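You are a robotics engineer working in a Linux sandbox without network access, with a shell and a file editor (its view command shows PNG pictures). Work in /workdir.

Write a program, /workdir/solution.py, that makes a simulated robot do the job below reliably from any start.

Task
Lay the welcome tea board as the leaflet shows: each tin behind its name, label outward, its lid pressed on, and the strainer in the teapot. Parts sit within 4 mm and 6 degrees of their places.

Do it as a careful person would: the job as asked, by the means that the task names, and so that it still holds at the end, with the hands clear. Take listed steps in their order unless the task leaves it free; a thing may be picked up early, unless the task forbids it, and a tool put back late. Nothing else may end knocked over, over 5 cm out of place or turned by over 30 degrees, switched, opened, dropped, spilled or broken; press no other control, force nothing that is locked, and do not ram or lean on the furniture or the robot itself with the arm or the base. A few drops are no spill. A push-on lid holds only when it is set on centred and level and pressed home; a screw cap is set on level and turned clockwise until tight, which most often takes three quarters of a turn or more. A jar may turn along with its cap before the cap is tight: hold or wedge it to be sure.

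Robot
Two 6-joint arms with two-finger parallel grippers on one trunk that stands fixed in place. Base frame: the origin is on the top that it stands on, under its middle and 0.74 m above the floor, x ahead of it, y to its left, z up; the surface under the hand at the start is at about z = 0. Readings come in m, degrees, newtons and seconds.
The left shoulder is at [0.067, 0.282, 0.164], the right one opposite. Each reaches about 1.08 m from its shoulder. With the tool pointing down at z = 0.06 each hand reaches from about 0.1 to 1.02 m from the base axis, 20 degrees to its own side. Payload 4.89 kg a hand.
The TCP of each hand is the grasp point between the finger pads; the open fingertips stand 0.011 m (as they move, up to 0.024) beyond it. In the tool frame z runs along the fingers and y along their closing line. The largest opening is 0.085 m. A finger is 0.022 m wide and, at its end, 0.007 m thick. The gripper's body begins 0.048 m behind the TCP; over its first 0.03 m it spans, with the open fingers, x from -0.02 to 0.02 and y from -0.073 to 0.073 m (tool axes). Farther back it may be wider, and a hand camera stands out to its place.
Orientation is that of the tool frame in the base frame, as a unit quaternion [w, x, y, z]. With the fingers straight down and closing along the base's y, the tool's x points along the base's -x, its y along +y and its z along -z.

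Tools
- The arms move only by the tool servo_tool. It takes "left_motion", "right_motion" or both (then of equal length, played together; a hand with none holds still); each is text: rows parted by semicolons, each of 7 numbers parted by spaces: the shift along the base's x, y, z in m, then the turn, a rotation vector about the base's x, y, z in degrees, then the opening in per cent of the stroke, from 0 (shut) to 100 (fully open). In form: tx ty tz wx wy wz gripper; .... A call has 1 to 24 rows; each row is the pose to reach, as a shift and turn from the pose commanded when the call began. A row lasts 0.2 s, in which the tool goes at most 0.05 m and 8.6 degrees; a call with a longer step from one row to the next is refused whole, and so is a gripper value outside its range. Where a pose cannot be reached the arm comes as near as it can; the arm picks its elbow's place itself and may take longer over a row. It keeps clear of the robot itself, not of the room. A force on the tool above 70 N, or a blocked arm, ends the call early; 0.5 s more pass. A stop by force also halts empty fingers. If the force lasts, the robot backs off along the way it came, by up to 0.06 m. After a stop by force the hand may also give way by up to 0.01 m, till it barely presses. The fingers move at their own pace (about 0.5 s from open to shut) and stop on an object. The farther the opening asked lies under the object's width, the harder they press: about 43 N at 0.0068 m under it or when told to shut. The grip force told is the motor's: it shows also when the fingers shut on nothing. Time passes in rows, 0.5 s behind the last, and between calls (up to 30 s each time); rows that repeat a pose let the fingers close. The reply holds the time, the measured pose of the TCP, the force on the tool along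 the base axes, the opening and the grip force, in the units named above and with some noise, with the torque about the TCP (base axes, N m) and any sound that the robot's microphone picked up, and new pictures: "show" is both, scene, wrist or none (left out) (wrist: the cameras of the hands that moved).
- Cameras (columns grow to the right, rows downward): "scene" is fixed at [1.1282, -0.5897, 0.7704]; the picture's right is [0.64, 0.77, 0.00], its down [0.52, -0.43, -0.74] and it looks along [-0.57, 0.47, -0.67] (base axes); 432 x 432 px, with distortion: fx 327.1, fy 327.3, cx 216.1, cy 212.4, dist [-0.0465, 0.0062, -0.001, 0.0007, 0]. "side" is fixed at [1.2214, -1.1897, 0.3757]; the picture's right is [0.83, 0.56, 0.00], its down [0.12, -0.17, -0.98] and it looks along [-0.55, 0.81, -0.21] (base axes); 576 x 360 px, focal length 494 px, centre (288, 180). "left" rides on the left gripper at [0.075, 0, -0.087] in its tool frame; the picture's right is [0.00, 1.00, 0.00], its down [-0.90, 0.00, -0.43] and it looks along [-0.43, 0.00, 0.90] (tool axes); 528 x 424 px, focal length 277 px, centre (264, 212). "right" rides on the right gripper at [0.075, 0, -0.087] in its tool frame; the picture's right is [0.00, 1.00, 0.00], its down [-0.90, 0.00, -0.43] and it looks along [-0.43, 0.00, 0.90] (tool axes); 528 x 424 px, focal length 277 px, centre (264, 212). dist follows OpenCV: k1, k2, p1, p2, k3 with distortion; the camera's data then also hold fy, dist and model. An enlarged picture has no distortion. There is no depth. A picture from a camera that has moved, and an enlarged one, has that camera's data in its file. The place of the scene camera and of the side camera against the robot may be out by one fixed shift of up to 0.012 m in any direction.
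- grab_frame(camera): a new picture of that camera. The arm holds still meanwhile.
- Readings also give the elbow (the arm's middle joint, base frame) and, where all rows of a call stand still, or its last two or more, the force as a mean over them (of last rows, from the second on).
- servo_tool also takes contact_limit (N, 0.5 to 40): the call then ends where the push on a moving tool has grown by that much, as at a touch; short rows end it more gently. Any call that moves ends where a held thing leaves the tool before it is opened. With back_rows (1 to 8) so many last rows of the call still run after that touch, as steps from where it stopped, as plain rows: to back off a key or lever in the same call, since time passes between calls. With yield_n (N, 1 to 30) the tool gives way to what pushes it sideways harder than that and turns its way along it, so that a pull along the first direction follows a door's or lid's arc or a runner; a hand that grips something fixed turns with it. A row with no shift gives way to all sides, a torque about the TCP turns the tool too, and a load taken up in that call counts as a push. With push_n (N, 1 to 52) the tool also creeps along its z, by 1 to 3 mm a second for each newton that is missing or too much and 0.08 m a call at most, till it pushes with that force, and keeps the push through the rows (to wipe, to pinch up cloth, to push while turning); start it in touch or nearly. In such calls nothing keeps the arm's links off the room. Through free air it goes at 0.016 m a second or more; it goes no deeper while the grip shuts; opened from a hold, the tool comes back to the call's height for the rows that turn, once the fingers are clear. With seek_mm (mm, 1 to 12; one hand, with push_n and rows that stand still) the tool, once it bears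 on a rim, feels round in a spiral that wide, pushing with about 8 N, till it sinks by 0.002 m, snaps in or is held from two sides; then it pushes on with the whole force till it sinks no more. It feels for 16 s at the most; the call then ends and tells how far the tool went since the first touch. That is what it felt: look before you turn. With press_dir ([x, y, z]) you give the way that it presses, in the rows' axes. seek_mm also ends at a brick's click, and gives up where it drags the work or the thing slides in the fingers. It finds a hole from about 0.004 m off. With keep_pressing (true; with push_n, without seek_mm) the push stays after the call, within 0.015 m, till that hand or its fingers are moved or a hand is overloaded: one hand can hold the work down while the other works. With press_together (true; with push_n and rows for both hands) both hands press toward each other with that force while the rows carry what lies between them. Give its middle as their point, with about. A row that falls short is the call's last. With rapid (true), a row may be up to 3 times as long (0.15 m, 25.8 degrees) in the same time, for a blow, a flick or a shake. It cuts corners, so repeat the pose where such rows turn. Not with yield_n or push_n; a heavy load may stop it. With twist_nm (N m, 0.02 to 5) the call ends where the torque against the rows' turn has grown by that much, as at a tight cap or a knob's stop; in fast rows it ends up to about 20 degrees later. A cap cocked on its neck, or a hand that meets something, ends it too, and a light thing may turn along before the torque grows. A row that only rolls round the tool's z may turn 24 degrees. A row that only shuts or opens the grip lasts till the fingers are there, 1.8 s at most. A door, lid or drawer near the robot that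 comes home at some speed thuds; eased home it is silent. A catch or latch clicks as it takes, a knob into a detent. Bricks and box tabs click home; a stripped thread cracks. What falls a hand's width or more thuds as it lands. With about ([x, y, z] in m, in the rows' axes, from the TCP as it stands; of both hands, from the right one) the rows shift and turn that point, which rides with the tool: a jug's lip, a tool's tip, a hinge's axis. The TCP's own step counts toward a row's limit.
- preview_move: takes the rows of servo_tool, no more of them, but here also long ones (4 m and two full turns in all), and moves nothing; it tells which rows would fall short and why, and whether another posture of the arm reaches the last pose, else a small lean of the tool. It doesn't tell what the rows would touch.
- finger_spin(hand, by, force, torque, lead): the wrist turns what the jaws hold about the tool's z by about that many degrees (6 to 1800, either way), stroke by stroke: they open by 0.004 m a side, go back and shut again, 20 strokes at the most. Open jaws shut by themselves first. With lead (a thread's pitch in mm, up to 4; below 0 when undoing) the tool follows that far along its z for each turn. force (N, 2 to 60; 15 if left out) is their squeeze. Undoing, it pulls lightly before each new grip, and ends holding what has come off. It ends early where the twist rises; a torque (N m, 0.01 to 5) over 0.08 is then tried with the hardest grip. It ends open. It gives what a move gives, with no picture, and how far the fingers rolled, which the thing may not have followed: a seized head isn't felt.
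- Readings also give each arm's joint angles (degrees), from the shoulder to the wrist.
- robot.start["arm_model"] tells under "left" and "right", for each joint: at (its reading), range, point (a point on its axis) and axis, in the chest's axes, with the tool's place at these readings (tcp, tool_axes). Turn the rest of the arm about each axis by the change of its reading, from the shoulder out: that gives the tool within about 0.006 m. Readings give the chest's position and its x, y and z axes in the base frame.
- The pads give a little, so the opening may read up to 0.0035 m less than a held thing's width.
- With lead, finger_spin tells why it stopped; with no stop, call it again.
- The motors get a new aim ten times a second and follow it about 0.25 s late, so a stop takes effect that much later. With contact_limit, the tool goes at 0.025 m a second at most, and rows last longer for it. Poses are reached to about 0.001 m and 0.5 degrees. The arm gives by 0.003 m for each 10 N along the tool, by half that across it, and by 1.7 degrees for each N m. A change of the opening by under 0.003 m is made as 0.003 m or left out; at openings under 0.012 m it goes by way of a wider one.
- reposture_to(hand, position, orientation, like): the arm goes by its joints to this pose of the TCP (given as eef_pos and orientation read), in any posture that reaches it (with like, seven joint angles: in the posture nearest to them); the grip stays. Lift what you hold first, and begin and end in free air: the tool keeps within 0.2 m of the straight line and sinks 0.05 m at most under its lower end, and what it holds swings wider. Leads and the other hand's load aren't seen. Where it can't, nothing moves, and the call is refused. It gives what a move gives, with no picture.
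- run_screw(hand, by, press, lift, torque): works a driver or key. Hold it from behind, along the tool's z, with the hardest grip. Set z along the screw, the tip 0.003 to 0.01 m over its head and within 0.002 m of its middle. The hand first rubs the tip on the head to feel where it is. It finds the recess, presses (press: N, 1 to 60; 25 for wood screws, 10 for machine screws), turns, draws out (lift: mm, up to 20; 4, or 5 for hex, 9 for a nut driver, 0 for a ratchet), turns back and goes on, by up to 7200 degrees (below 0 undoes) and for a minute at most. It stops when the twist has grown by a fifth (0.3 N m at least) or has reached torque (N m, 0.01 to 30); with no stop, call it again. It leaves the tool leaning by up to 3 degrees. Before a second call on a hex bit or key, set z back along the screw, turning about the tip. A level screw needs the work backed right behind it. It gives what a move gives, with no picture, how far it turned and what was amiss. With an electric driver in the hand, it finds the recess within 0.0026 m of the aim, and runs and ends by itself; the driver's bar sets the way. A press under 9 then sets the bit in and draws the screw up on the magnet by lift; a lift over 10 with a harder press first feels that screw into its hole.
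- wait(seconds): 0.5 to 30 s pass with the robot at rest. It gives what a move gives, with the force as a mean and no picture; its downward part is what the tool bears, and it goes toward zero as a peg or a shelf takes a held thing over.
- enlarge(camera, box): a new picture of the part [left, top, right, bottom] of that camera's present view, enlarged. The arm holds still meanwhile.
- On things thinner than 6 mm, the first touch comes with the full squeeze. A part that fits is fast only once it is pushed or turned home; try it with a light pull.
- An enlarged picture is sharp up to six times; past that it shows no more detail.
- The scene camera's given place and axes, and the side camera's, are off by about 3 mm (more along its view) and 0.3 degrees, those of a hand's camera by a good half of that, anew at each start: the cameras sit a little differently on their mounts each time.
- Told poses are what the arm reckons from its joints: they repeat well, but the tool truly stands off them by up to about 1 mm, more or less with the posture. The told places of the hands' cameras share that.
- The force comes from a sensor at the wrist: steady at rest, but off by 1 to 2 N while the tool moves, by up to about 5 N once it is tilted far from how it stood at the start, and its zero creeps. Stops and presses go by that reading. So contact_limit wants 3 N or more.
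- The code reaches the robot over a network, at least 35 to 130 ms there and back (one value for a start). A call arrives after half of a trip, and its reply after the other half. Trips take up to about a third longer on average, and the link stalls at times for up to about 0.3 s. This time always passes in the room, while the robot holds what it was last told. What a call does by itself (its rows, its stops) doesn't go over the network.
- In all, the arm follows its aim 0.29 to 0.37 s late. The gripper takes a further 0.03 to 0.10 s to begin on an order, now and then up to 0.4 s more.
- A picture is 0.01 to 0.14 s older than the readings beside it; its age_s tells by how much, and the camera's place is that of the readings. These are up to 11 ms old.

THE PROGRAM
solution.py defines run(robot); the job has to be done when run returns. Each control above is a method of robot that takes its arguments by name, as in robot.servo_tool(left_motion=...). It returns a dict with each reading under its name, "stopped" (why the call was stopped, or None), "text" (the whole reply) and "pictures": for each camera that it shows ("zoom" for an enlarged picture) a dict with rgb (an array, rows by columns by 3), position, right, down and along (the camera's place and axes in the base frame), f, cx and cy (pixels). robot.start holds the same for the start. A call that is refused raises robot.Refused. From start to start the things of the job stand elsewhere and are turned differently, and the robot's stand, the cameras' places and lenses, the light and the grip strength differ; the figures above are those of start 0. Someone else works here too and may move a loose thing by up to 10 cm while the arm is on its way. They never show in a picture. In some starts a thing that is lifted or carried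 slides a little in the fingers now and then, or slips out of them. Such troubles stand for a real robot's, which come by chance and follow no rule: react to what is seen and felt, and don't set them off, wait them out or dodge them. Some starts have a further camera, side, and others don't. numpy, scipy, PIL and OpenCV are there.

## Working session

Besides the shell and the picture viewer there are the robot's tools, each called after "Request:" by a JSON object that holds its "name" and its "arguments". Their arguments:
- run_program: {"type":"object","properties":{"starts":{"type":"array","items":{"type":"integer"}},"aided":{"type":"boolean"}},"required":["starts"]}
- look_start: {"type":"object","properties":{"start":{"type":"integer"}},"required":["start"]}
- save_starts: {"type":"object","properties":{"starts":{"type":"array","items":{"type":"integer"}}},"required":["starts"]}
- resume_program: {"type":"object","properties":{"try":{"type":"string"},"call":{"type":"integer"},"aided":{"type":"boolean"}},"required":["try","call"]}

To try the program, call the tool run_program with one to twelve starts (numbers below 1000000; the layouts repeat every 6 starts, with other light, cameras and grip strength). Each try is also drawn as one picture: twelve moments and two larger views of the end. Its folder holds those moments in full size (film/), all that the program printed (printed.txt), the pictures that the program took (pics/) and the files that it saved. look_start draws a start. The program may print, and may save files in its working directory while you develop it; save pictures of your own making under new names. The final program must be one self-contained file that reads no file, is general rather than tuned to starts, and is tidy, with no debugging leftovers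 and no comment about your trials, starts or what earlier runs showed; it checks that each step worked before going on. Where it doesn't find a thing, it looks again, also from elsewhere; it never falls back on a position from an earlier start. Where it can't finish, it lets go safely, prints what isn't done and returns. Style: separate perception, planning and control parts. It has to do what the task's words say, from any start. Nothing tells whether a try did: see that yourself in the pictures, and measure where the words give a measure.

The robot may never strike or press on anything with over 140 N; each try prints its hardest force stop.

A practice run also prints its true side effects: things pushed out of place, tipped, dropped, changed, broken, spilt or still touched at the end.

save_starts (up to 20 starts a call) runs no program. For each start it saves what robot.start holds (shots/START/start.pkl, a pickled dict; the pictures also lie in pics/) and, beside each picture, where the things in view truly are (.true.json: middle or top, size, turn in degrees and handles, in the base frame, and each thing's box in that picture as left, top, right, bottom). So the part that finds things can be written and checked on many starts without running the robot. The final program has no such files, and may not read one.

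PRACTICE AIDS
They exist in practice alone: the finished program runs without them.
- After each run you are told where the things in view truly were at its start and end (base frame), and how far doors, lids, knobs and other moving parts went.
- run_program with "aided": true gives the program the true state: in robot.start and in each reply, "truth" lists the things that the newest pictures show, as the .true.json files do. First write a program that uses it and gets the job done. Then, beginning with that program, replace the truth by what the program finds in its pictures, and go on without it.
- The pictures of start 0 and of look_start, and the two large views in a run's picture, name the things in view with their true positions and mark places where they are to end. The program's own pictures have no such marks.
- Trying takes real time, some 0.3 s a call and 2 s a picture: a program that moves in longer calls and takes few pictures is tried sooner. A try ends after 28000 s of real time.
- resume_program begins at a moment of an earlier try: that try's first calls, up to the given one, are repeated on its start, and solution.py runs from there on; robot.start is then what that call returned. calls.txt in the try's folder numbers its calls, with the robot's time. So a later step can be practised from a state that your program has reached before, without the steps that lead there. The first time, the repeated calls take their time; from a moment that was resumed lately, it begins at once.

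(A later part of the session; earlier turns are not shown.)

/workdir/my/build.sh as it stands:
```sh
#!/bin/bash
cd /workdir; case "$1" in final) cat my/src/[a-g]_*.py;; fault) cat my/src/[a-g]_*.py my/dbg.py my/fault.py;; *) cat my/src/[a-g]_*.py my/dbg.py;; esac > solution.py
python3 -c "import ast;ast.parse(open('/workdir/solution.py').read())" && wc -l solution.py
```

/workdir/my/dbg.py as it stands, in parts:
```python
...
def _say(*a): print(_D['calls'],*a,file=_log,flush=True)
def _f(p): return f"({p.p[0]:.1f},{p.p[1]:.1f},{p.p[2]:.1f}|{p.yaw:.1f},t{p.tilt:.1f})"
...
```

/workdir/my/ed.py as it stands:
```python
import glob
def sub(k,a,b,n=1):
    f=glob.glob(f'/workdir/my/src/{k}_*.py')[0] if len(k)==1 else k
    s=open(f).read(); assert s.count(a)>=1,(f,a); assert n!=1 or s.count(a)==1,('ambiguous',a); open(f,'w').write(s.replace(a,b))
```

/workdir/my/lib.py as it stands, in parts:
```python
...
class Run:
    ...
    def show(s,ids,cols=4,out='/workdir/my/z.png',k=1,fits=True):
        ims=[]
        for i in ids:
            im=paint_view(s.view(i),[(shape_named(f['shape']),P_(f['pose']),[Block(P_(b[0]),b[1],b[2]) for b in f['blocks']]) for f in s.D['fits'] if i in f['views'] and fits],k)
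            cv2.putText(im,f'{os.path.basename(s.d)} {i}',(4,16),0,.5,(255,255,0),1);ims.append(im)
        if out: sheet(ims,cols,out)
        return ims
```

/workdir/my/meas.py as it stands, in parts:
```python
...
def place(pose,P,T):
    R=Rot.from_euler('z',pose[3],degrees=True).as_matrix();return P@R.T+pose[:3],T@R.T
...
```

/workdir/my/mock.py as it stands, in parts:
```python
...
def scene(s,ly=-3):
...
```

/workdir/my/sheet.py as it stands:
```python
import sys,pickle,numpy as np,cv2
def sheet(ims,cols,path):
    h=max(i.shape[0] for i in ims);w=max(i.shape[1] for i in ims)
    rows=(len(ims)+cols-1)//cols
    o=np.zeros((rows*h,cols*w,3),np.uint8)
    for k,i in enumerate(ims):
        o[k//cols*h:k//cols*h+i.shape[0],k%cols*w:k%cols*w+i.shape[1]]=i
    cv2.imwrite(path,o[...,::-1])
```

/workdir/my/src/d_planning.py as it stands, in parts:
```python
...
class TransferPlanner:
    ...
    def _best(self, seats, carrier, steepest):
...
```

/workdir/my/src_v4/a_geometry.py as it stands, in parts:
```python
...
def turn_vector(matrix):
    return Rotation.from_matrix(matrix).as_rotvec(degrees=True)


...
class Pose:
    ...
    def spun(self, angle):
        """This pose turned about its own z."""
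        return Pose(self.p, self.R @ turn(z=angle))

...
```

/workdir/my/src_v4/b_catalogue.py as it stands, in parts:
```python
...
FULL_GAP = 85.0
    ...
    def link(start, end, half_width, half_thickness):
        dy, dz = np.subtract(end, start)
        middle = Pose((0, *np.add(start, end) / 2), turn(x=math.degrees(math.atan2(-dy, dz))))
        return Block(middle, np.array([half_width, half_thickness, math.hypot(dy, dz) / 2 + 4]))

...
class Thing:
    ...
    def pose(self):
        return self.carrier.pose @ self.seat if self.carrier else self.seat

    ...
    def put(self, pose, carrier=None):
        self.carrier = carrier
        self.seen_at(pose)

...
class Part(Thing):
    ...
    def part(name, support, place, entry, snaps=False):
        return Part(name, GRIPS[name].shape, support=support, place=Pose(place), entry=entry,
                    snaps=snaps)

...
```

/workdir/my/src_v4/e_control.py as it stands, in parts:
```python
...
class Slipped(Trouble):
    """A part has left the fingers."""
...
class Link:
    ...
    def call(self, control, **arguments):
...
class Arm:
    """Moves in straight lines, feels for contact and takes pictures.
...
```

View /workdir/my/z.png

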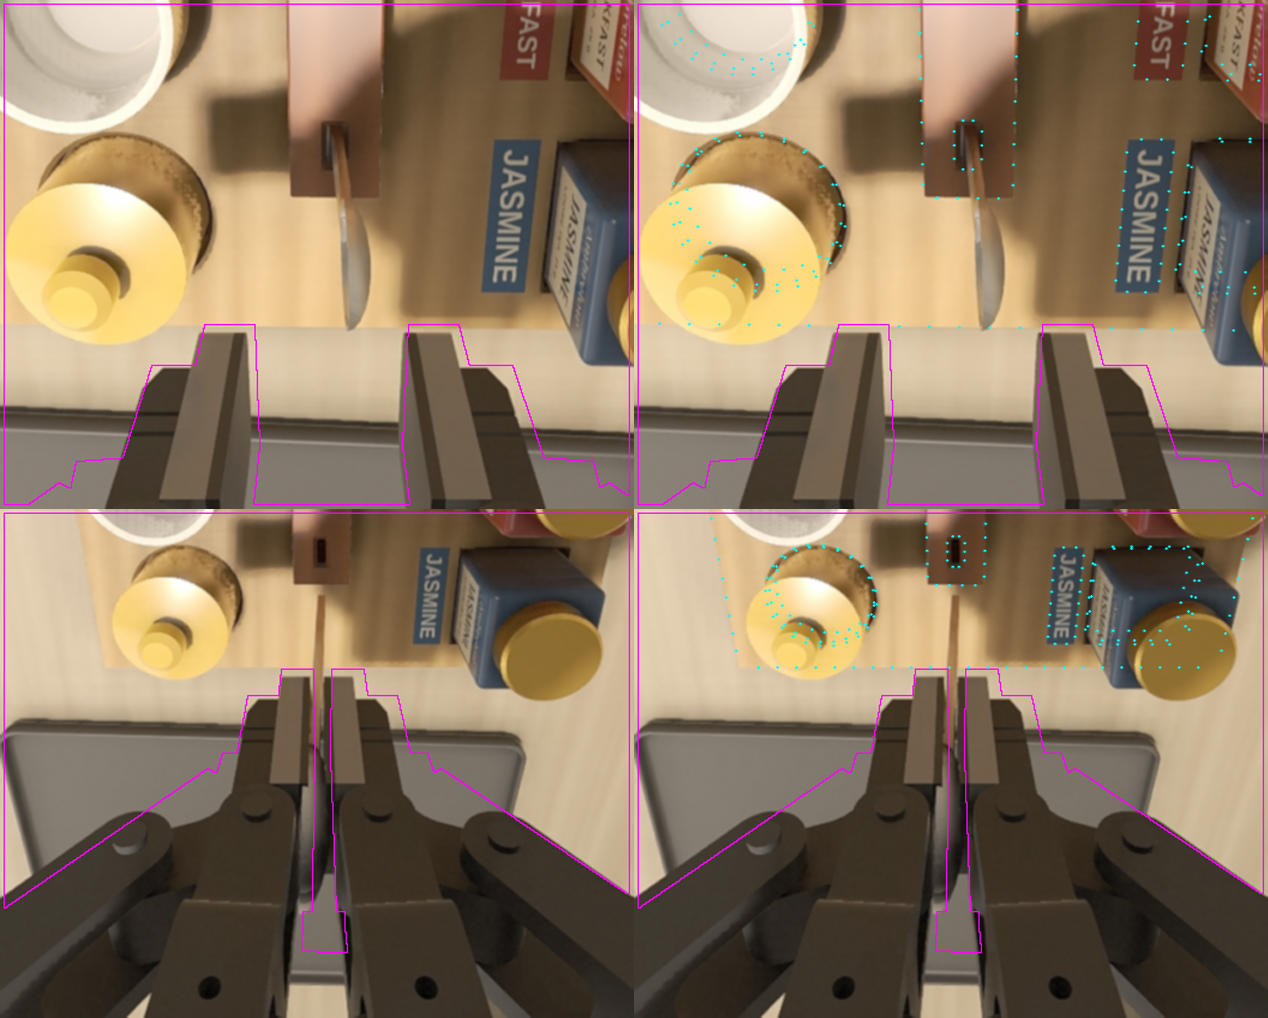

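```bash
cd /workdir/my; python3 - <<'EOF'
from ed import sub
sub('d',"""        \"\"\"None if the part cannot go straight there. A spoon stands nowhere else.\"\"\"
""","""        \"\"\"None if the part cannot go straight there.

        A spoon stands nowhere else, and it keeps the facing that it has in its holder.
        \"\"\"
""")
sub('d',"""        return self._best([part.place.spun(spin) for spin in part.spins], part.support, steepest)
""","""        spins = (0,) if part.carrier is self.scene.holder else part.spins
        return self._best([part.place.spun(spin) for spin in spins], part.support, steepest)
""")
EOF
for x in "54 103 125" "55 56 76" "57 80 103" "57 268 287"; do set -- $x; echo "== $1"; awk -v a=$2 -v b=$3 '$1>=a && $1<=b' ../runs/024_start$1/dbg.txt | grep -vE "wait|BOARD" | cut -c1-125; done; sed -n '111p' ../runs/024_start54/calls.txt | cut -c1-400
```

```text
== 54
105    feel {'contact_limit': 6}  z 57.3 F [-0.4 -0.2 -1. ] gap 60.0
108   fit TIN_red (372.7,235.9,6.0|-0.8,t0.2) d 0.2 0.7 0.0 0.0 -0.0 -0.0 s0.61 p0.38
109    feel {'contact_limit': 20}  z 72.6 F [-0.3 -0.1 -1.3] gap 48.0
111   * stopped in row 12 (left hand): the held thing left the tool; the commanded pose is now the measured one | 
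111 RAISE the breakfast tin slipped out of the fingers
111 lose breakfast tin
111 recover breakfast tin
112 find_board left
114 advance breakfast tin
114 search breakfast tin
114 survey  
118   fit BOTTLE (408.1,-146.9,10.9|-4.6,t0.0) d 0.9 0.7 -0.0 -0.0 0.0 -0.0 s0.65 p1.00
118   fit TIN_green (414.9,-52.7,9.8|-5.3,t0.0) d 0.5 0.3 -0.0 0.0 -0.0 -1.0 s0.61 p0.62
118   fit TIN_red (418.6,6.6,10.0|-1.6,t0.0) d -4.3 -5.6 0.0 0.0 -0.0 -1.6 s0.43 p0.97
118   fit TIN_red (420.0,16.2,11.0|-4.6,t0.0) d -0.1 -0.5 1.0 0.0 -0.0 -0.0 s0.17 p0.72
118 tumbled  
118   fit TIN_red (420.7,23.6,14.4|-93.8,t15.8) d 1.8 -2.3 5.1 0.8 -0.6 -3.8 s0.65 p0.93
118   fit TIN_red (423.7,28.9,20.5|-96.9,t21.0) d -1.3 -4.8 -9.2 -9.0 -0.4 -7.0 s0.51 p0.88
118   fit TIN_red (417.8,22.5,12.2|-4.9,t14.7) d 5.3 2.2 1.1 5.1 -12.1 8.8 s0.61 p0.95
118   fit TIN_red (407.2,23.4,12.0|5.2,t18.0) d 0.1 2.9 0.4 2.9 1.2 -8.7 s0.42 p0.90
118   fit TIN_red (421.1,-6.4,13.5|91.0,t10.8) d 2.0 3.4 4.9 4.3 -1.7 1.1 s0.48 p0.70
118   fit TIN_red (419.4,-20.9,15.8|89.5,t22.7) d 1.3 0.9 2.8 7.3 -0.7 -0.4 s0.45 p0.53
118 examine breakfast tin
125   fit TIN_red (421.1,23.8,15.6|-94.4,t15.8) d 0.6 0.2 1.2 0.0 0.5 -0.6 s0.57 p0.75
125 plan breakfast tin left place (421.1,23.8,15.6|-4.4,t15.8)>(421.0,17.2,10.0|-4.6,t0.0) yaw 86>85 lean 10>6 0.1s
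== 55
58    feel {'contact_limit': 6}  z 148.7 F [-0.4  0.   0.5] gap 47.3
61   fit BOTTLE (367.1,-510.6,6.0|0.5,t0.1) d 0.2 0.9 0.0 -0.0 0.0 0.0 s0.48 p1.00
62    feel {'contact_limit': 20}  z 163.3 F [-1.3  0.2 -2.1] gap 27.1
64   * stopped in row 4 (right hand): the held thing left the tool; the commanded pose is now the measured one | 
64 RAISE the bottle slipped out of the fingers
64 lose bottle
64 recover bottle
65 find_board right
67 advance bottle
67 search bottle
67 survey  
71   fit STRAINER (411.3,-438.7,6.0|0.0,t0.0) d 0.3 -0.0 0.0 -0.0 0.0 0.0 s0.74 p1.00
71   fit BOTTLE (366.8,-509.9,6.0|-0.0,t0.0) d -0.0 -0.3 -0.0 0.0 -0.0 -0.0 s0.62 p1.00
71   fit BOTTLE (366.8,-509.9,6.0|0.0,t0.0) d -7.8 -4.1 -0.0 0.0 -0.0 0.0 s0.62 p1.00
71   fit BOTTLE (345.5,-232.4,10.0|0.6,t0.0) d 0.0 0.0 0.0 0.0 0.0 0.0 s0.00 p0.00
71 examine bottle
== 57
82    feel {'contact_limit': 6}  z 57.9 F [-0.5  0.5  0.4] gap 60.5
85   fit TIN_green (411.4,351.5,6.0|2.5,t0.3) d 0.4 -0.2 0.0 -0.0 0.0 0.0 s0.57 p0.38
86    feel {'contact_limit': 20}  z 72.2 F [-1.3 -0.4  0. ] gap 48.0
88   * stopped in row 20 (left hand): the held thing left the tool; the commanded pose is now the measured one | 
88 RAISE the sencha tin slipped out of the fingers
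88 lose sencha tin
88 recover sencha tin
89 find_board left
91 advance sencha tin
91 search sencha tin
91 survey  
96   fit BOTTLE (415.2,-164.7,10.4|2.8,t0.0) d 0.3 2.1 -0.0 0.0 0.0 -0.0 s0.67 p1.00
96   fit TIN_green (411.5,-39.6,22.0|2.9,t0.0) d 2.1 1.4 -0.0 -0.0 0.0 2.9 s0.63 p0.75
96   fit TIN_green (411.5,-39.6,22.0|2.9,t0.0) d 6.4 0.0 -0.0 -0.0 0.0 2.9 s0.63 p0.75
96   fit TIN_green (411.5,-39.6,22.0|2.9,t0.0) d -6.6 2.9 -0.0 -0.0 -0.0 2.9 s0.63 p0.75
96   fit TIN_green (411.5,-39.5,22.0|2.8,t0.0) d -9.5 1.5 -0.0 -0.0 -0.0 2.8 s0.63 p0.75
96   fit TIN_green (412.3,-70.5,10.5|2.8,t0.0) d 1.8 1.1 0.5 0.0 0.0 0.0 s0.05 p0.25
96 examine sencha tin
== 57
268   fit TEAPOT (515.8,-445.7,6.0|2.4,t0.0) d -0.6 -0.2 0.0 -0.0 -0.0 -0.2 s0.56 p0.79
268 pick_up right teapot
269    feel {'contact_limit': 6}  z 100.5 F [-0.7  0.1 -0.1] gap 68.0
272   fit TEAPOT (516.3,-446.0,6.0|2.1,t0.2) d 0.7 0.6 0.0 0.0 -0.0 -0.7 s0.52 p0.83
273    feel {'contact_limit': 20}  z 115.3 F [-0.9  0.1 -2.7] gap 54.1
275   * stopped in row 4 (right hand): the held thing left the tool; the commanded pose is now the measured one | 
275 RAISE the teapot slipped out of the fingers
275 lose teapot
275 recover teapot
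276 find_board right
278 advance teapot
278 search teapot
278 survey  
282   fit SPOON_HOLDER (605.0,-407.2,6.0|2.1,t0.0) d 0.0 -0.0 0.0 -0.0 0.0 -0.2 s0.57 p0.94
282   fit BOTTLE (419.4,-243.7,10.2|2.8,t0.0) d 0.1 0.5 0.0 0.0 0.0 0.0 s0.63 p1.00
282   fit STRAINER (411.4,-449.7,6.0|0.0,t0.0) d -0.1 -0.1 0.0 -0.0 0.0 -0.0 s0.68 p1.00
282   fit TEAPOT_LID (609.1,-516.1,6.0|0.0,t0.0) d 0.0 0.1 0.0 -0.0 -0.0 0.0 s0.57 p1.00
282   fit TEAPOT (523.5,-442.9,6.0|5.1,t0.0) d 0.5 -0.4 0.0 -0.0 -0.0 5.1 s0.53 p0.92
282   fit TEAPOT (523.5,-442.8,6.0|6.1,t0.0) d 3.4 -0.3 0.0 -0.0 -0.0 6.1 s0.53 p0.92
282   fit TEAPOT (523.4,-443.0,6.0|5.1,t0.0) d -3.9 8.3 0.0 -0.0 -0.0 5.1 s0.53 p0.92
282   fit TEAPOT (556.6,-192.5,9.7|2.8,t0.0) d -0.1 -0.1 -0.3 0.0 0.0 -0.0 s0.03 p0.00
282 examine teapot
111 210.6 s servo_tool
```

```bash
cd /workdir/my; cat fault.py; grep -h "RAISE.*slipped" ../runs/01[2-8]*/dbg.txt ../runs/02[1-4]*/dbg.txt 2>/dev/null | awk '{$1="";print}' | sort | uniq -c; grep -h -B1 "RAISE.*slipped" ../runs/01[2-8]*/dbg.txt ../runs/02[1-4]*/dbg.txt | grep "\*" | cut -c1-60
```

```text
# ---------------------------------------------------------------- development only: drop parts on purpose
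import zlib as _zl
_F={'done':set()};_P,_TILT=0.3,(25,55)
_pu=Handler.pick_up
def _drop(self,arm,transfer):
    _pu(self,arm,transfer)
    if 'rng' not in _F: _F['rng']=np.random.default_rng(_zl.crc32(arm.link.robot.start['pictures']['scene']['rgb'].tobytes()))
    r=_F['rng'];part=transfer.part
    if part in _F['done']: return
    _F['done'].add(part)
    if r.random()>_P: return
    share,tilt=r.uniform(0,0.8),r.uniform(*_TILT)*r.choice([-1,1])
    t=between(arm.pose,transfer.tool_for(transfer.target),share)
    for sg in (1,-1,0):
        u=Pose(t.p,attitude(t.yaw,sg*tilt))
        u=u.at_height(passing_height(arm.pose,u,arm.outline(),self.scene.blocks(part),25))
        if arm_room(arm.side,u,self.scene.fixed())>15: break
    self.mover.travel(arm,u)
    _say('FAULT',part.name,_f(part.pose))
    arm.let_go();arm.link.call('wait',seconds=1.0)
    raise Slipped(part)
Handler.pick_up=_drop
      3  RAISE the bottle slipped out of the fingers
      2  RAISE the breakfast tin slipped out of the fingers
      1  RAISE the cup slipped out of the fingers
      2  RAISE the sencha tin slipped out of the fingers
      1  RAISE the spoon slipped out of the fingers
      1  RAISE the teapot slipped out of the fingers
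105   * stopped in row 6 (left hand): the held thing left th
276   * stopped in row 9 (left hand): the held thing left th
65   * stopped in row 5 (right hand): the held thing left th
45   * stopped in row 9 (right hand): the held thing left th
111   * stopped in row 12 (left hand): the held thing left t
64   * stopped in row 4 (right hand): the held thing left th
88   * stopped in row 20 (left hand): the held thing left th
275   * stopped in row 4 (right hand): the held thing left t
```

```bash
cd /workdir/my; cp fault.py fault_tilted.py; cat > fault.py <<'EOF'

# ---------------------------------------------------------------- development only: let parts go in mid-carry
import zlib as _zl
_F={'done':set()};_P=0.25;_CAP=900
_pl=Arm._play
def _drop(self,poses,**o):
    if not self.load or o or len(poses)<8 or self.load.part in _F['done']: return _pl(self,poses,**o)
    if 'rng' not in _F: _F['rng']=np.random.default_rng(_zl.crc32(self.link.robot.start['pictures']['scene']['rgb'].tobytes()))
    r=_F['rng'];part=self.load.part;_F['done'].add(part)
    if r.random()>_P: return _pl(self,poses,**o)
    k=int(r.integers(1,min(len(poses)-1,21)));start=self.pose
    rows=[(*(p.p-start.p)/1000,*turn_vector(p.R@start.R.T),0 if i<k else 100*self.opening/FULL_GAP) for i,p in enumerate(poses[:k+2])]
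    self.link.call('servo_tool',**{self.side+'_motion':'; '.join(' '.join(f'{v:.5f}' for v in row) for row in rows)})
    part.put(self.pose@self.load.hold);_say('FAULT',part.name,_f(part.pose),f'row {k}/{len(poses)}')
    self.load=None
    raise Slipped(part)
Arm._play=_drop
EOF
./build.sh fault; rm -rf src_v5; cp -r src src_v5
```

```text
2294 solution.py
```

Request:
{"name": "run_program", "arguments": {"starts": [24,25,26,27,28,29], "aided": true}}

```text
start 24: the program ran to its end; ended at 1138 s after 684 calls; force stops 0; side effects: none; picture: runs/025_start24/film.png
truly, at the start (base frame, m): bamboo tea board middle [0.494, -0.08, 0.027], turned 85.0 degrees; small water bottle middle [0.373, -0.503, 0.076], turned 84.0 degrees; small water bottle middle [0.389, -0.348, 0.076], turned 84.0 degrees; sencha tea tin middle [0.377, 0.391, 0.041], turned 89.0 degrees; breakfast tea tin middle [0.374, 0.235, 0.041], turned 89.0 degrees; jasmine tea tin middle [0.375, 0.313, 0.041], turned 89.0 degrees; teapot middle [0.517, -0.442, 0.047], turned 84.0 degrees; tea strainer middle [0.413, -0.429, 0.032], turned 84.0 degrees; teapot lid middle [0.599, -0.523, 0.022], turned 84.0 degrees; tea cup middle [0.456, 0.233, 0.032], turned 89.0 degrees; tea cup middle [0.457, 0.314, 0.032], turned 89.0 degrees; sugar jar middle [0.459, 0.393, 0.029], turned 89.0 degrees; sugar jar lid middle [0.537, 0.348, 0.022], turned 89.0 degrees; sugar spoon middle [0.604, -0.446, 0.064], turned 84.0 degrees; sugar spoon middle [0.611, -0.382, 0.064], turned 84.0 degrees; tin lid middle [0.605, 0.235, 0.013], turned 179.0 degrees
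truly, at the end (base frame, m): bamboo tea board middle [0.494, -0.08, 0.027], turned 85.0 degrees; small water bottle middle [0.401, -0.228, 0.08], turned 84.0 degrees; small water bottle middle [0.407, -0.149, 0.08], turned 84.0 degrees; sencha tea tin middle [0.416, -0.054, 0.045], turned 85.0 degrees; breakfast tea tin middle [0.422, 0.016, 0.045], turned 85.0 degrees; jasmine tea tin middle [0.428, 0.086, 0.045], turned 85.0 degrees; teapot middle [0.544, -0.197, 0.051], turned 86.0 degrees; tea strainer middle [0.544, -0.195, 0.076], turned 84.0 degrees; teapot lid middle [0.544, -0.195, 0.11], turned 84.0 degrees; tea cup middle [0.573, -0.062, 0.036], turned 90.0 degrees; tea cup middle [0.579, 0.005, 0.036], turned 89.0 degrees; sugar jar middle [0.585, 0.073, 0.033], turned 74.0 degrees; sugar jar lid middle [0.585, 0.073, 0.065], turned 89.0 degrees; sugar spoon middle [0.511, -0.026, 0.08], turned 85.0 degrees; sugar spoon middle [0.514, 0.043, 0.08], turned 85.0 degrees; tin lid middle [0.416, -0.054, 0.077], turned -179.0 degrees
trouble: the breakfast tin slipped out of the fingers
trouble: the tin lid slipped out of the fingers
the tea board is laid

start 25: the program ran to its end; ended at 846 s after 482 calls; force stops 0; side effects: none; picture: runs/025_start25/film.png
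truly, at the start (base frame, m): bamboo tea board middle [0.424, -0.077, 0.027], turned 91.0 degrees; small water bottle middle [0.369, -0.512, 0.076], turned 82.0 degrees; small water bottle middle [0.391, -0.358, 0.076], turned 82.0 degrees; sencha tea tin middle [0.395, 0.389, 0.041], turned 83.0 degrees; breakfast tea tin middle [0.376, 0.234, 0.041], turned 83.0 degrees; jasmine tea tin middle [0.385, 0.312, 0.041], turned 83.0 degrees; teapot middle [0.515, -0.457, 0.047], turned 82.0 degrees; tea strainer middle [0.412, -0.44, 0.032], turned 82.0 degrees; teapot lid middle [0.594, -0.54, 0.022], turned 82.0 degrees; tea cup middle [0.457, 0.223, 0.032], turned 83.0 degrees; tea cup middle [0.467, 0.304, 0.032], turned 83.0 degrees; sugar jar middle [0.476, 0.382, 0.029], turned 83.0 degrees; sugar jar lid middle [0.55, 0.33, 0.022], turned 83.0 degrees; sugar spoon middle [0.602, -0.464, 0.064], turned 82.0 degrees; sugar spoon middle [0.611, -0.4, 0.064], turned 82.0 degrees; tin lid middle [0.606, 0.211, 0.013], turned 173.0 degrees
truly, at the end (base frame, m): bamboo tea board middle [0.424, -0.077, 0.027], turned 91.0 degrees; small water bottle middle [0.345, -0.233, 0.08], turned 82.0 degrees; small water bottle middle [0.345, -0.153, 0.08], turned 81.0 degrees; sencha tea tin middle [0.344, -0.058, 0.045], turned 90.0 degrees; breakfast tea tin middle [0.344, 0.012, 0.045], turned 91.0 degrees; jasmine tea tin middle [0.343, 0.081, 0.045], turned 91.0 degrees; teapot middle [0.486, -0.189, 0.051], turned 90.0 degrees; tea strainer middle [0.485, -0.187, 0.076], turned 68.0 degrees; teapot lid middle [0.485, -0.186, 0.11], turned 82.0 degrees; tea cup middle [0.502, -0.051, 0.036], turned 79.0 degrees; tea cup middle [0.501, 0.016, 0.036], turned 84.0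 degrees; sugar jar middle [0.501, 0.084, 0.033], turned 84.0 degrees; sugar jar lid middle [0.5, 0.084, 0.065], turned 83.0 degrees; sugar spoon middle [0.432, -0.022, 0.08], turned 91.0 degrees; sugar spoon middle [0.431, 0.048, 0.08], turned 91.0 degrees; tin lid middle [0.344, -0.058, 0.077], turned 172.0 degrees
trouble: the bottle slipped out of the fingers
trouble: the cup slipped out of the fingers
the tea board is laid

start 26: the program ran to its end; ended at 998 s after 604 calls; force stops 0; side effects: none; picture: runs/025_start26/film.png
truly, at the start (base frame, m): bamboo tea board middle [0.466, -0.071, 0.027], turned 94.0 degrees; small water bottle middle [0.404, -0.53, 0.076], turned 93.0 degrees; small water bottle middle [0.396, -0.374, 0.076], turned 93.0 degrees; sencha tea tin middle [0.409, 0.379, 0.041], turned 85.0 degrees; breakfast tea tin middle [0.396, 0.223, 0.041], turned 85.0 degrees; jasmine tea tin middle [0.402, 0.301, 0.041], turned 85.0 degrees; teapot middle [0.537, -0.447, 0.047], turned 93.0 degrees; tea strainer middle [0.432, -0.45, 0.032], turned 93.0 degrees; teapot lid middle [0.631, -0.514, 0.022], turned 93.0 degrees; tea cup middle [0.478, 0.216, 0.032], turned 85.0 degrees; tea cup middle [0.484, 0.296, 0.032], turned 85.0 degrees; sugar jar middle [0.491, 0.375, 0.029], turned 85.0 degrees; sugar jar lid middle [0.566, 0.326, 0.022], turned 85.0 degrees; sugar spoon middle [0.623, -0.437, 0.064], turned 93.0 degrees; sugar spoon middle [0.62, -0.373, 0.064], turned 93.0 degrees; tin lid middle [0.626, 0.208, 0.013], turned 175.0 degrees
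truly, at the end (base frame, m): bamboo tea board middle [0.466, -0.071, 0.027], turned 94.0 degrees; small water bottle middle [0.396, -0.232, 0.08], turned 92.0 degrees; small water bottle middle [0.392, -0.153, 0.08], turned 93.0 degrees; sencha tea tin middle [0.385, -0.057, 0.045], turned 94.0 degrees; breakfast tea tin middle [0.38, 0.012, 0.045], turned 94.0 degrees; jasmine tea tin middle [0.375, 0.082, 0.045], turned 94.0 degrees; teapot middle [0.534, -0.179, 0.051], turned 94.0 degrees; tea strainer middle [0.533, -0.176, 0.076], turned 92.0 degrees; teapot lid middle [0.533, -0.175, 0.11], turned 93.0 degrees; tea cup middle [0.541, -0.041, 0.036], turned 85.0 degrees; tea cup middle [0.536, 0.026, 0.036], turned 86.0 degrees; sugar jar middle [0.532, 0.094, 0.033], turned 85.0 degrees; sugar jar lid middle [0.533, 0.094, 0.065], turned 85.0 degrees; sugar spoon middle [0.461, -0.057, 0.024], turned -155.0 degrees; sugar spoon middle [0.466, 0.055, 0.08], turned 94.0 degrees; tin lid middle [0.385, -0.057, 0.077], turned 178.0 degrees
trouble: the tin lid slipped out of the fingers
trouble: the spoon slipped out of the fingers
trouble: there is no room to move the spoon
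trouble: there is no room to move the spoon
trouble: there is no room to move the spoon
trouble: there is no room to move the spoon
trouble: there is no room to move the spoon
trouble: there is no room to move the spoon
trouble: there is no room to move the spoon
trouble: there is no room to move the spoon
trouble: there is no room to move the spoon
trouble: there is no room to move the spoon
trouble: there is no room to move the spoon
not done: laying the spoon

start 27: the program ran to its end; ended at 988 s after 593 calls; force stops 0; side effects: none; picture: runs/025_start27/film.png
truly, at the start (base frame, m): bamboo tea board middle [0.491, -0.087, 0.027], turned 93.0 degrees; small water bottle middle [0.382, -0.53, 0.076], turned 92.0 degrees; small water bottle middle [0.376, -0.374, 0.076], turned 92.0 degrees; sencha tea tin middle [0.411, 0.353, 0.041], turned 92.0 degrees; breakfast tea tin middle [0.416, 0.197, 0.041], turned 92.0 degrees; jasmine tea tin middle [0.414, 0.275, 0.041], turned 92.0 degrees; teapot middle [0.516, -0.449, 0.047], turned 92.0 degrees; tea strainer middle [0.411, -0.451, 0.032], turned 92.0 degrees; teapot lid middle [0.608, -0.517, 0.022], turned 92.0 degrees; tea cup middle [0.498, 0.198, 0.032], turned 92.0 degrees; tea cup middle [0.496, 0.279, 0.032], turned 92.0 degrees; sugar jar middle [0.493, 0.358, 0.029], turned 92.0 degrees; sugar jar lid middle [0.573, 0.318, 0.022], turned 92.0 degrees; sugar spoon middle [0.602, -0.441, 0.064], turned 92.0 degrees; sugar spoon middle [0.599, -0.377, 0.064], turned 92.0 degrees; tin lid middle [0.647, 0.208, 0.013], turned -178.0 degrees
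truly, at the end (base frame, m): bamboo tea board middle [0.491, -0.087, 0.027], turned 93.0 degrees; small water bottle middle [0.419, -0.245, 0.08], turned 92.0 degrees; small water bottle middle [0.414, -0.165, 0.08], turned 92.0 degrees; sencha tea tin middle [0.41, -0.07, 0.045], turned 92.0 degrees; breakfast tea tin middle [0.406, 0.0, 0.045], turned 93.0 degrees; jasmine tea tin middle [0.403, 0.07, 0.045], turned 93.0 degrees; teapot middle [0.556, -0.196, 0.051], turned 93.0 degrees; tea strainer middle [0.555, -0.194, 0.076], turned 92.0 degrees; teapot lid middle [0.555, -0.194, 0.11], turned 92.0 degrees; tea cup middle [0.567, -0.058, 0.036], turned 92.0 degrees; tea cup middle [0.564, 0.009, 0.036], turned 92.0 degrees; sugar jar middle [0.56, 0.077, 0.033], turned 91.0 degrees; sugar jar lid middle [0.561, 0.076, 0.065], turned 91.0 degrees; sugar spoon middle [0.492, -0.299, 0.002], turned 94.0 degrees; sugar spoon middle [0.493, 0.039, 0.08], turned 93.0 degrees; tin lid middle [0.41, -0.07, 0.077], turned -180.0 degrees
trouble: the spoon slipped out of the fingers
trouble: there is no room to move the spoon
trouble: there is no room to move the spoon
trouble: there is no room to move the spoon
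trouble: there is no room to move the spoon
trouble: there is no room to move the spoon
trouble: there is no room to move the spoon
trouble: there is no room to move the spoon
trouble: there is no room to move the spoon
trouble: there is no room to move the spoon
trouble: there is no room to move the spoon
trouble: there is no room to move the spoon
not done: laying the spoon

start 28: the program ran to its end; ended at 1558 s after 857 calls; force stops 0; side effects: none; picture: runs/025_start28/film.png
truly, at the start (base frame, m): bamboo tea board middle [0.495, -0.074, 0.027], turned 84.0 degrees; small water bottle middle [0.406, -0.498, 0.076], turned 90.0 degrees; small water bottle middle [0.406, -0.342, 0.076], turned 90.0 degrees; sencha tea tin middle [0.374, 0.365, 0.041], turned 100.0 degrees; breakfast tea tin middle [0.4, 0.211, 0.041], turned 100.0 degrees; jasmine tea tin middle [0.387, 0.288, 0.041], turned 100.0 degrees; teapot middle [0.543, -0.423, 0.047], turned 90.0 degrees; tea strainer middle [0.438, -0.42, 0.032], turned 90.0 degrees; teapot lid middle [0.633, -0.495, 0.022], turned 90.0 degrees; tea cup middle [0.481, 0.224, 0.032], turned 100.0 degrees; tea cup middle [0.468, 0.303, 0.032], turned 100.0 degrees; sugar jar middle [0.454, 0.381, 0.029], turned 100.0 degrees; sugar jar lid middle [0.54, 0.352, 0.022], turned 100.0 degrees; sugar spoon middle [0.629, -0.418, 0.064], turned 90.0 degrees; sugar spoon middle [0.63, -0.354, 0.064], turned 90.0 degrees; tin lid middle [0.627, 0.253, 0.013], turned -170.0 degrees
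truly, at the end (base frame, m): bamboo tea board middle [0.495, -0.074, 0.027], turned 84.0 degrees; small water bottle middle [0.401, -0.22, 0.08], turned 90.0 degrees; small water bottle middle [0.408, -0.139, 0.08], turned 90.0 degrees; sencha tea tin middle [0.417, -0.045, 0.045], turned 84.0 degrees; breakfast tea tin middle [0.425, 0.024, 0.045], turned 84.0 degrees; jasmine tea tin middle [0.432, 0.093, 0.045], turned 84.0 degrees; teapot middle [0.544, -0.191, 0.051], turned 84.0 degrees; tea strainer middle [0.544, -0.188, 0.076], turned 93.0 degrees; teapot lid middle [0.544, -0.187, 0.11], turned 90.0 degrees; tea cup middle [0.575, -0.057, 0.036], turned 99.0 degrees; tea cup middle [0.582, 0.01, 0.036], turned 100.0 degrees; sugar jar middle [0.589, 0.076, 0.033], turned 99.0 degrees; sugar jar lid middle [0.588, 0.076, 0.065], turned 68.0 degrees; sugar spoon middle [0.614, -0.284, 0.01], turned 175.0 degrees; sugar spoon middle [0.518, 0.049, 0.08], turned 84.0 degrees; tin lid middle [0.425, 0.024, 0.077], turned -170.0 degrees
trouble: the sencha tin slipped out of the fingers
trouble: the fingers met something at the sencha tin
trouble: the fingers met something at the sencha tin
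trouble: the fingers met something at the sencha tin
trouble: the fingers met something at the sencha tin
trouble: the sencha tin is not where it was
trouble: the teapot slipped out of the fingers
trouble: the strainer slipped out of the fingers
trouble: the cup is not where it was
trouble: the cup slipped out of the fingers
trouble: the jar lid slipped out of the fingers
trouble: the spoon slipped out of the fingers
trouble: there is no room to move the spoon
trouble: there is no room to move the spoon
trouble: there is no room to move the spoon
trouble: there is no room to move the spoon
trouble: there is no room to move the spoon
trouble: there is no room to move the spoon
trouble: there is no room to move the spoon
trouble: there is no room to move the spoon
trouble: there is no room to move the spoon
trouble: there is no room to move the spoon
trouble: there is no room to move the spoon
not done: laying the spoon

start 29: the program ran to its end; ended at 1418 s after 837 calls; force stops 0; side effects: none; picture: runs/025_start29/film.png
truly, at the start (base frame, m): bamboo tea board middle [0.486, -0.08, 0.027], turned 92.0 degrees; small water bottle middle [0.407, -0.506, 0.076], turned 86.0 degrees; small water bottle middle [0.417, -0.351, 0.076], turned 86.0 degrees; sencha tea tin middle [0.406, 0.367, 0.041], turned 90.0 degrees; breakfast tea tin middle [0.406, 0.211, 0.041], turned 90.0 degrees; jasmine tea tin middle [0.406, 0.289, 0.041], turned 90.0 degrees; teapot middle [0.549, -0.44, 0.047], turned 86.0 degrees; tea strainer middle [0.444, -0.431, 0.032], turned 86.0 degrees; teapot lid middle [0.634, -0.517, 0.022], turned 86.0 degrees; tea cup middle [0.488, 0.21, 0.032], turned 90.0 degrees; tea cup middle [0.488, 0.291, 0.032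], turned 90.0 degrees; sugar jar middle [0.488, 0.37, 0.029], turned 90.0 degrees; sugar jar lid middle [0.567, 0.327, 0.022], turned 90.0 degrees; sugar spoon middle [0.635, -0.44, 0.064], turned 86.0 degrees; sugar spoon middle [0.64, -0.376, 0.064], turned 86.0 degrees; tin lid middle [0.637, 0.215, 0.013], turned -180.0 degrees
truly, at the end (base frame, m): bamboo tea board middle [0.486, -0.08, 0.027], turned 92.0 degrees; small water bottle middle [0.412, -0.239, 0.08], turned 86.0 degrees; small water bottle middle [0.409, -0.157, 0.08], turned 86.0 degrees; sencha tea tin middle [0.406, -0.064, 0.045], turned 92.0 degrees; breakfast tea tin middle [0.474, 0.3, 0.041], turned 150.0 degrees; jasmine tea tin middle [0.401, 0.076, 0.045], turned 92.0 degrees; teapot middle [0.551, -0.19, 0.051], turned 92.0 degrees; tea strainer middle [0.551, -0.187, 0.076], turned 85.0 degrees; teapot lid middle [0.551, -0.187, 0.11], turned 86.0 degrees; tea cup middle [0.562, -0.052, 0.036], turned 90.0 degrees; tea cup middle [0.56, 0.014, 0.036], turned 90.0 degrees; sugar jar middle [0.557, 0.082, 0.033], turned 74.0 degrees; sugar jar lid middle [0.557, 0.082, 0.065], turned 91.0 degrees; sugar spoon middle [0.54, -0.403, 0.008], turned -89.0 degrees; sugar spoon middle [0.49, 0.045, 0.08], turned 92.0 degrees; tin lid middle [0.406, -0.064, 0.077], turned 179.0 degrees
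trouble: the breakfast tin slipped out of the fingers
trouble: there is no room to move the breakfast tin
trouble: there is no room to move the breakfast tin
trouble: there is no room to move the breakfast tin
trouble: there is no room to move the breakfast tin
trouble: there is no room to move the breakfast tin
trouble: the jasmine tin slipped out of the fingers
trouble: the tin lid slipped out of the fingers
trouble: the spoon slipped out of the fingers
trouble: there is no room to move the spoon
trouble: there is no room to move the spoon
trouble: there is no room to move the spoon
trouble: there is no room to move the spoon
trouble: there is no room to move the spoon
trouble: there is no room to move the spoon
trouble: there is no room to move the spoon
trouble: there is no room to move the spoon
trouble: there is no room to move the spoon
trouble: there is no room to move the spoon
trouble: there is no room to move the spoon
not done: laying the breakfast tin, laying the tin lid, laying the spoon
```

```bash
cd /workdir/my; for s in 26 27 28 29; do echo == $s; grep -E "FAULT|FREE|plan .*t[1-9][0-9]|\* .*heard: [^s]" ../runs/025_start$s/dbg.txt | cut -c1-150;  grep -A400 "FAULT spoon" ../runs/025_start$s/dbg.txt | grep -A3 "examine spoon" | grep "fit SPOON" | tail -1; done; awk '$1>=100' ../runs/025_start29/dbg.txt | grep -E "breakfast|TIN_red" | cut -c1-120 | awk '{k=$0; sub(/^[0-9]+ /,"",k); gsub(/[-0-9.]+/,"",k); if (n[k]++<5) print}'
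```

```text
== 26
179   *  | heard: thud
179 FAULT tin lid (594.9,242.9,102.7|4.9,t0.3) row 4/18
436   *  | heard: thud
436 FAULT spoon (483.2,-42.8,174.8|4.6,t0.2) row 18/22
587   fit SPOON (485.0,-106.1,23.7|114.7,t90.7) d -0.3 0.2 0.2 0.5 -1.0 -0.0 s0.48 p1.00
== 27
414 FAULT spoon (546.8,-221.1,174.2|2.6,t0.4) row 12/22
438   fit SPOON (600.2,-376.4,8.0|3.2,t2.0) d 0.2 -0.1 0.0 -1.7 1.1 0.9 s0.09 p1.00
== 28
88 FAULT sencha tin (398.3,128.4,114.9|1.0,t0.2) row 11/20
102 plan sencha tin left FREE (353.1,44.4,24.0|-167.2,t89.9)>(575.0,160.0,0.0|-150.0,t0.0) yaw 13>30 lean 6>84 1.2s
117 plan sencha tin left FREE (353.3,44.6,23.8|-167.1,t89.9)>(575.0,160.0,0.0|-150.0,t0.0) yaw 13>30 lean 6>84 1.0s
132 plan sencha tin left FREE (353.2,44.3,24.0|-167.2,t89.9)>(575.0,160.0,0.0|-150.0,t0.0) yaw 13>30 lean 6>84 1.2s
147 plan sencha tin left FREE (353.4,44.4,23.9|-167.3,t89.9)>(550.0,280.0,6.0|180.0,t0.0) yaw 13>-0 lean 6>84 1.0s
162 plan sencha tin left FREE (353.4,44.3,23.9|-167.2,t89.8)>(575.0,160.0,0.0|-150.0,t0.0) yaw 13>30 lean 6>84 1.2s
292 FAULT teapot (542.4,-248.0,50.3|-4.4,t0.4) row 6/11
305 plan teapot right place (542.0,-310.1,14.4|-7.2,t15.0)>(542.5,-190.7,10.0|-5.8,t0.0) yaw 83>84 lean 9>6 0.1s
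339 FAULT strainer (437.3,-422.3,115.2|-6.0,t0.4) row 3/15
401 FAULT cup (550.7,177.3,76.1|-5.6,t0.2) row 4/15
487 FAULT jar lid (587.6,76.9,85.6|-6.0,t0.3) row 11/14
500 plan jar lid left FREE (578.0,123.2,15.9|83.9,t54.2)>(525.0,300.0,6.0|60.0,t0.0) yaw 84>60 lean 12>42 0.6s
597   *  | heard: thud
597 FAULT spoon (614.2,-363.4,174.3|-1.0,t0.3) row 6/21
598   *  | heard: thud
691 plan sencha tin left FREE (295.0,29.7,24.0|13.0,t89.8)>(400.0,320.0,6.0|180.0,t0.0) yaw -167>-0 lean 6>84 0.7s
632   fit SPOON (617.9,-231.2,0.6|-94.9,t78.8) d 0.0 0.1 -1.5 1.6 -5.3 0.5 s0.57 p1.00
== 29
110 FAULT breakfast tin (402.6,6.9,61.4|2.3,t0.1) row 8/11
180 FAULT jasmine tin (401.2,129.0,91.4|1.8,t0.5) row 8/13
254   *  | heard: thud
254 FAULT tin lid (400.0,76.1,109.6|2.6,t0.5) row 13/16
480   *  | heard: thud
480 FAULT spoon (608.7,-357.7,175.0|-2.8,t0.4) row 7/22
576 plan breakfast tin left FREE (388.7,117.8,56.6|92.2,t130.1)>(425.0,320.0,6.0|150.0,t0.0) yaw -88>-30 lean 40>90 0.5s
607 plan breakfast tin left FREE (424.9,319.8,6.1|151.3,t0.0)>(475.0,300.0,6.0|150.0,t0.0) yaw -29>-30 lean 0>0 0.1s
638 plan breakfast tin left FREE (474.5,300.6,6.0|150.5,t0.0)>(475.0,300.0,6.0|150.0,t0.0) yaw -30>-30 lean 0>0 0.1s
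669 plan breakfast tin left FREE (474.6,300.3,6.0|150.7,t0.0)>(475.0,300.0,6.0|150.0,t0.0) yaw -29>-30 lean 0>0 0.1s
700 plan breakfast tin left FREE (474.7,300.9,5.9|150.6,t0.0)>(475.0,300.0,6.0|150.0,t0.0) yaw -29>-30 lean 0>0 0.1s
730 plan breakfast tin left FREE (474.4,300.8,5.9|150.3,t0.0)>(475.0,300.0,6.0|150.0,t0.0) yaw -30>-30 lean 0>0 0.1s
504   fit SPOON (641.0,-375.7,8.0|-5.1,t2.2) d 0.6 0.1 0.0 1.9 1.1 -1.5 s0.03 p1.00
101   fit TIN_red (406.6,210.4,6.0|0.1,t0.0) d 0.0 -0.4 0.0 0.0 -0.0 0.1 s0.68 p0.85
101 pick_up left breakfast tin
107   fit TIN_red (406.6,210.1,6.0|0.3,t0.2) d 0.1 0.0 0.0 -0.0 -0.0 -0.0 s0.59 p0.62
110 FAULT breakfast tin (402.6,6.9,61.4|2.3,t0.1) row 8/11
110 RAISE the breakfast tin slipped out of the fingers
110 lose breakfast tin
110 recover breakfast tin
113 advance breakfast tin
113 search breakfast tin
117   fit TIN_red (404.6,5.3,8.3|2.5,t0.0) d 2.1 -1.7 -1.7 0.0 0.0 0.0 s0.23 p0.00
117   fit TIN_red (389.2,112.5,57.8|92.9,t130.4) d -0.2 1.8 -1.1 -10.5 0.5 -0.3 s0.72 p0.88
117   fit TIN_red (387.4,113.1,54.6|92.2,t129.6) d -1.1 2.8 -6.9 5.4 -0.0 -5.9 s0.72 p0.88
117 examine breakfast tin
124 RAISE there is no room to move the breakfast tin
124 recover breakfast tin
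126 examine breakfast tin
133 advance breakfast tin
133 RAISE there is no room to move the breakfast tin
133 recover breakfast tin
135 examine breakfast tin
142 advance breakfast tin
142 RAISE there is no room to move the breakfast tin
142 recover breakfast tin
144 examine breakfast tin
151 advance breakfast tin
151 RAISE there is no room to move the breakfast tin
151 recover breakfast tin
153 examine breakfast tin
160 advance breakfast tin
160 RAISE there is no room to move the breakfast tin
576 plan breakfast tin left FREE (388.7,117.8,56.6|92.2,t130.1)>(425.0,320.0,6.0|150.0,t0.0) yaw -88>-30 lean 40>90 0.5s
580 pick_up left breakfast tin
590 release breakfast tin short 0.9
599 read_label breakfast tin
607 plan breakfast tin left FREE (424.9,319.8,6.1|151.3,t0.0)>(475.0,300.0,6.0|150.0,t0.0) yaw -29>-30 lean 0>0 0.1s
610 pick_up left breakfast tin
621 release breakfast tin short -0.1
630 read_label breakfast tin
638 plan breakfast tin left FREE (474.5,300.6,6.0|150.5,t0.0)>(475.0,300.0,6.0|150.0,t0.0) yaw -30>-30 lean 0>0 0.1s
641 pick_up left breakfast tin
652 release breakfast tin short 0.0
661 read_label breakfast tin
669 plan breakfast tin left FREE (474.6,300.3,6.0|150.7,t0.0)>(475.0,300.0,6.0|150.0,t0.0) yaw -29>-30 lean 0>0 0.1s
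672 pick_up left breakfast tin
683 release breakfast tin short 2.9
692 read_label breakfast tin
700 plan breakfast tin left FREE (474.7,300.9,5.9|150.6,t0.0)>(475.0,300.0,6.0|150.0,t0.0) yaw -29>-30 lean 0>0 0.1s
713 release breakfast tin short -0.1
722 read_label breakfast tin
```

```bash
cd /workdir/my; python3 - <<'EOF'
from lib import *
r=Run('025_start29');ids=[i for i in r.ids if 592<i<=607];print(ids)
r=Run('025_start29');a=r.show(ids[-7:]+[124],out=None,k=.6)
r=Run('025_start28');ids=[i for i in r.ids if 95<i<=110];print(ids);b=r.show(ids[:4],out=None,k=.6)
sheet(a+b,4,'z.png')
EOF
awk '$1>=102 && $1<=110' ../runs/025_start28/dbg.txt | cut -c1-130
```

```text
[594, 596, 599, 601, 603, 605, 607]
[97, 99, 102, 105, 110]
102   fit TIN_green (353.1,44.4,24.0|-167.2,t89.9) d -4.7 -1.4 -6.1 -3.1 14.1 -0.6 s0.44 p0.72
102 plan sencha tin left FREE (353.1,44.4,24.0|-167.2,t89.9)>(575.0,160.0,0.0|-150.0,t0.0) yaw 13>30 lean 6>84 1.2s
104    feel {'contact_limit': 6}  z 93.0 F [-0.1  0.4  0.9] gap 60.0
105   fit TIN_green (354.5,44.8,24.0|-167.2,t89.9) d 1.4 0.4 -0.0 0.0 0.0 -0.0 s0.33 p0.35
105 pick_up left sencha tin
108    feel {'contact_limit': 6} STOP z 52.4 F [0.3 0.8 0.9] gap 60.0
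108 RAISE the fingers met something at the sencha tin
108 recover sencha tin
108 find_board left
110   fit BOARD (494.3,-74.1,-0.0|-5.8,t0.0) d 1.3 -0.8 -0.0 -0.0 0.0 0.5 s0.67 p1.00
110   fit BOARD (494.3,-74.1,-0.0|-5.8,t0.0) d 0.3 -0.1 -0.0 -0.0 0.0 -0.0 s0.67 p1.00
110 examine sencha tin
```

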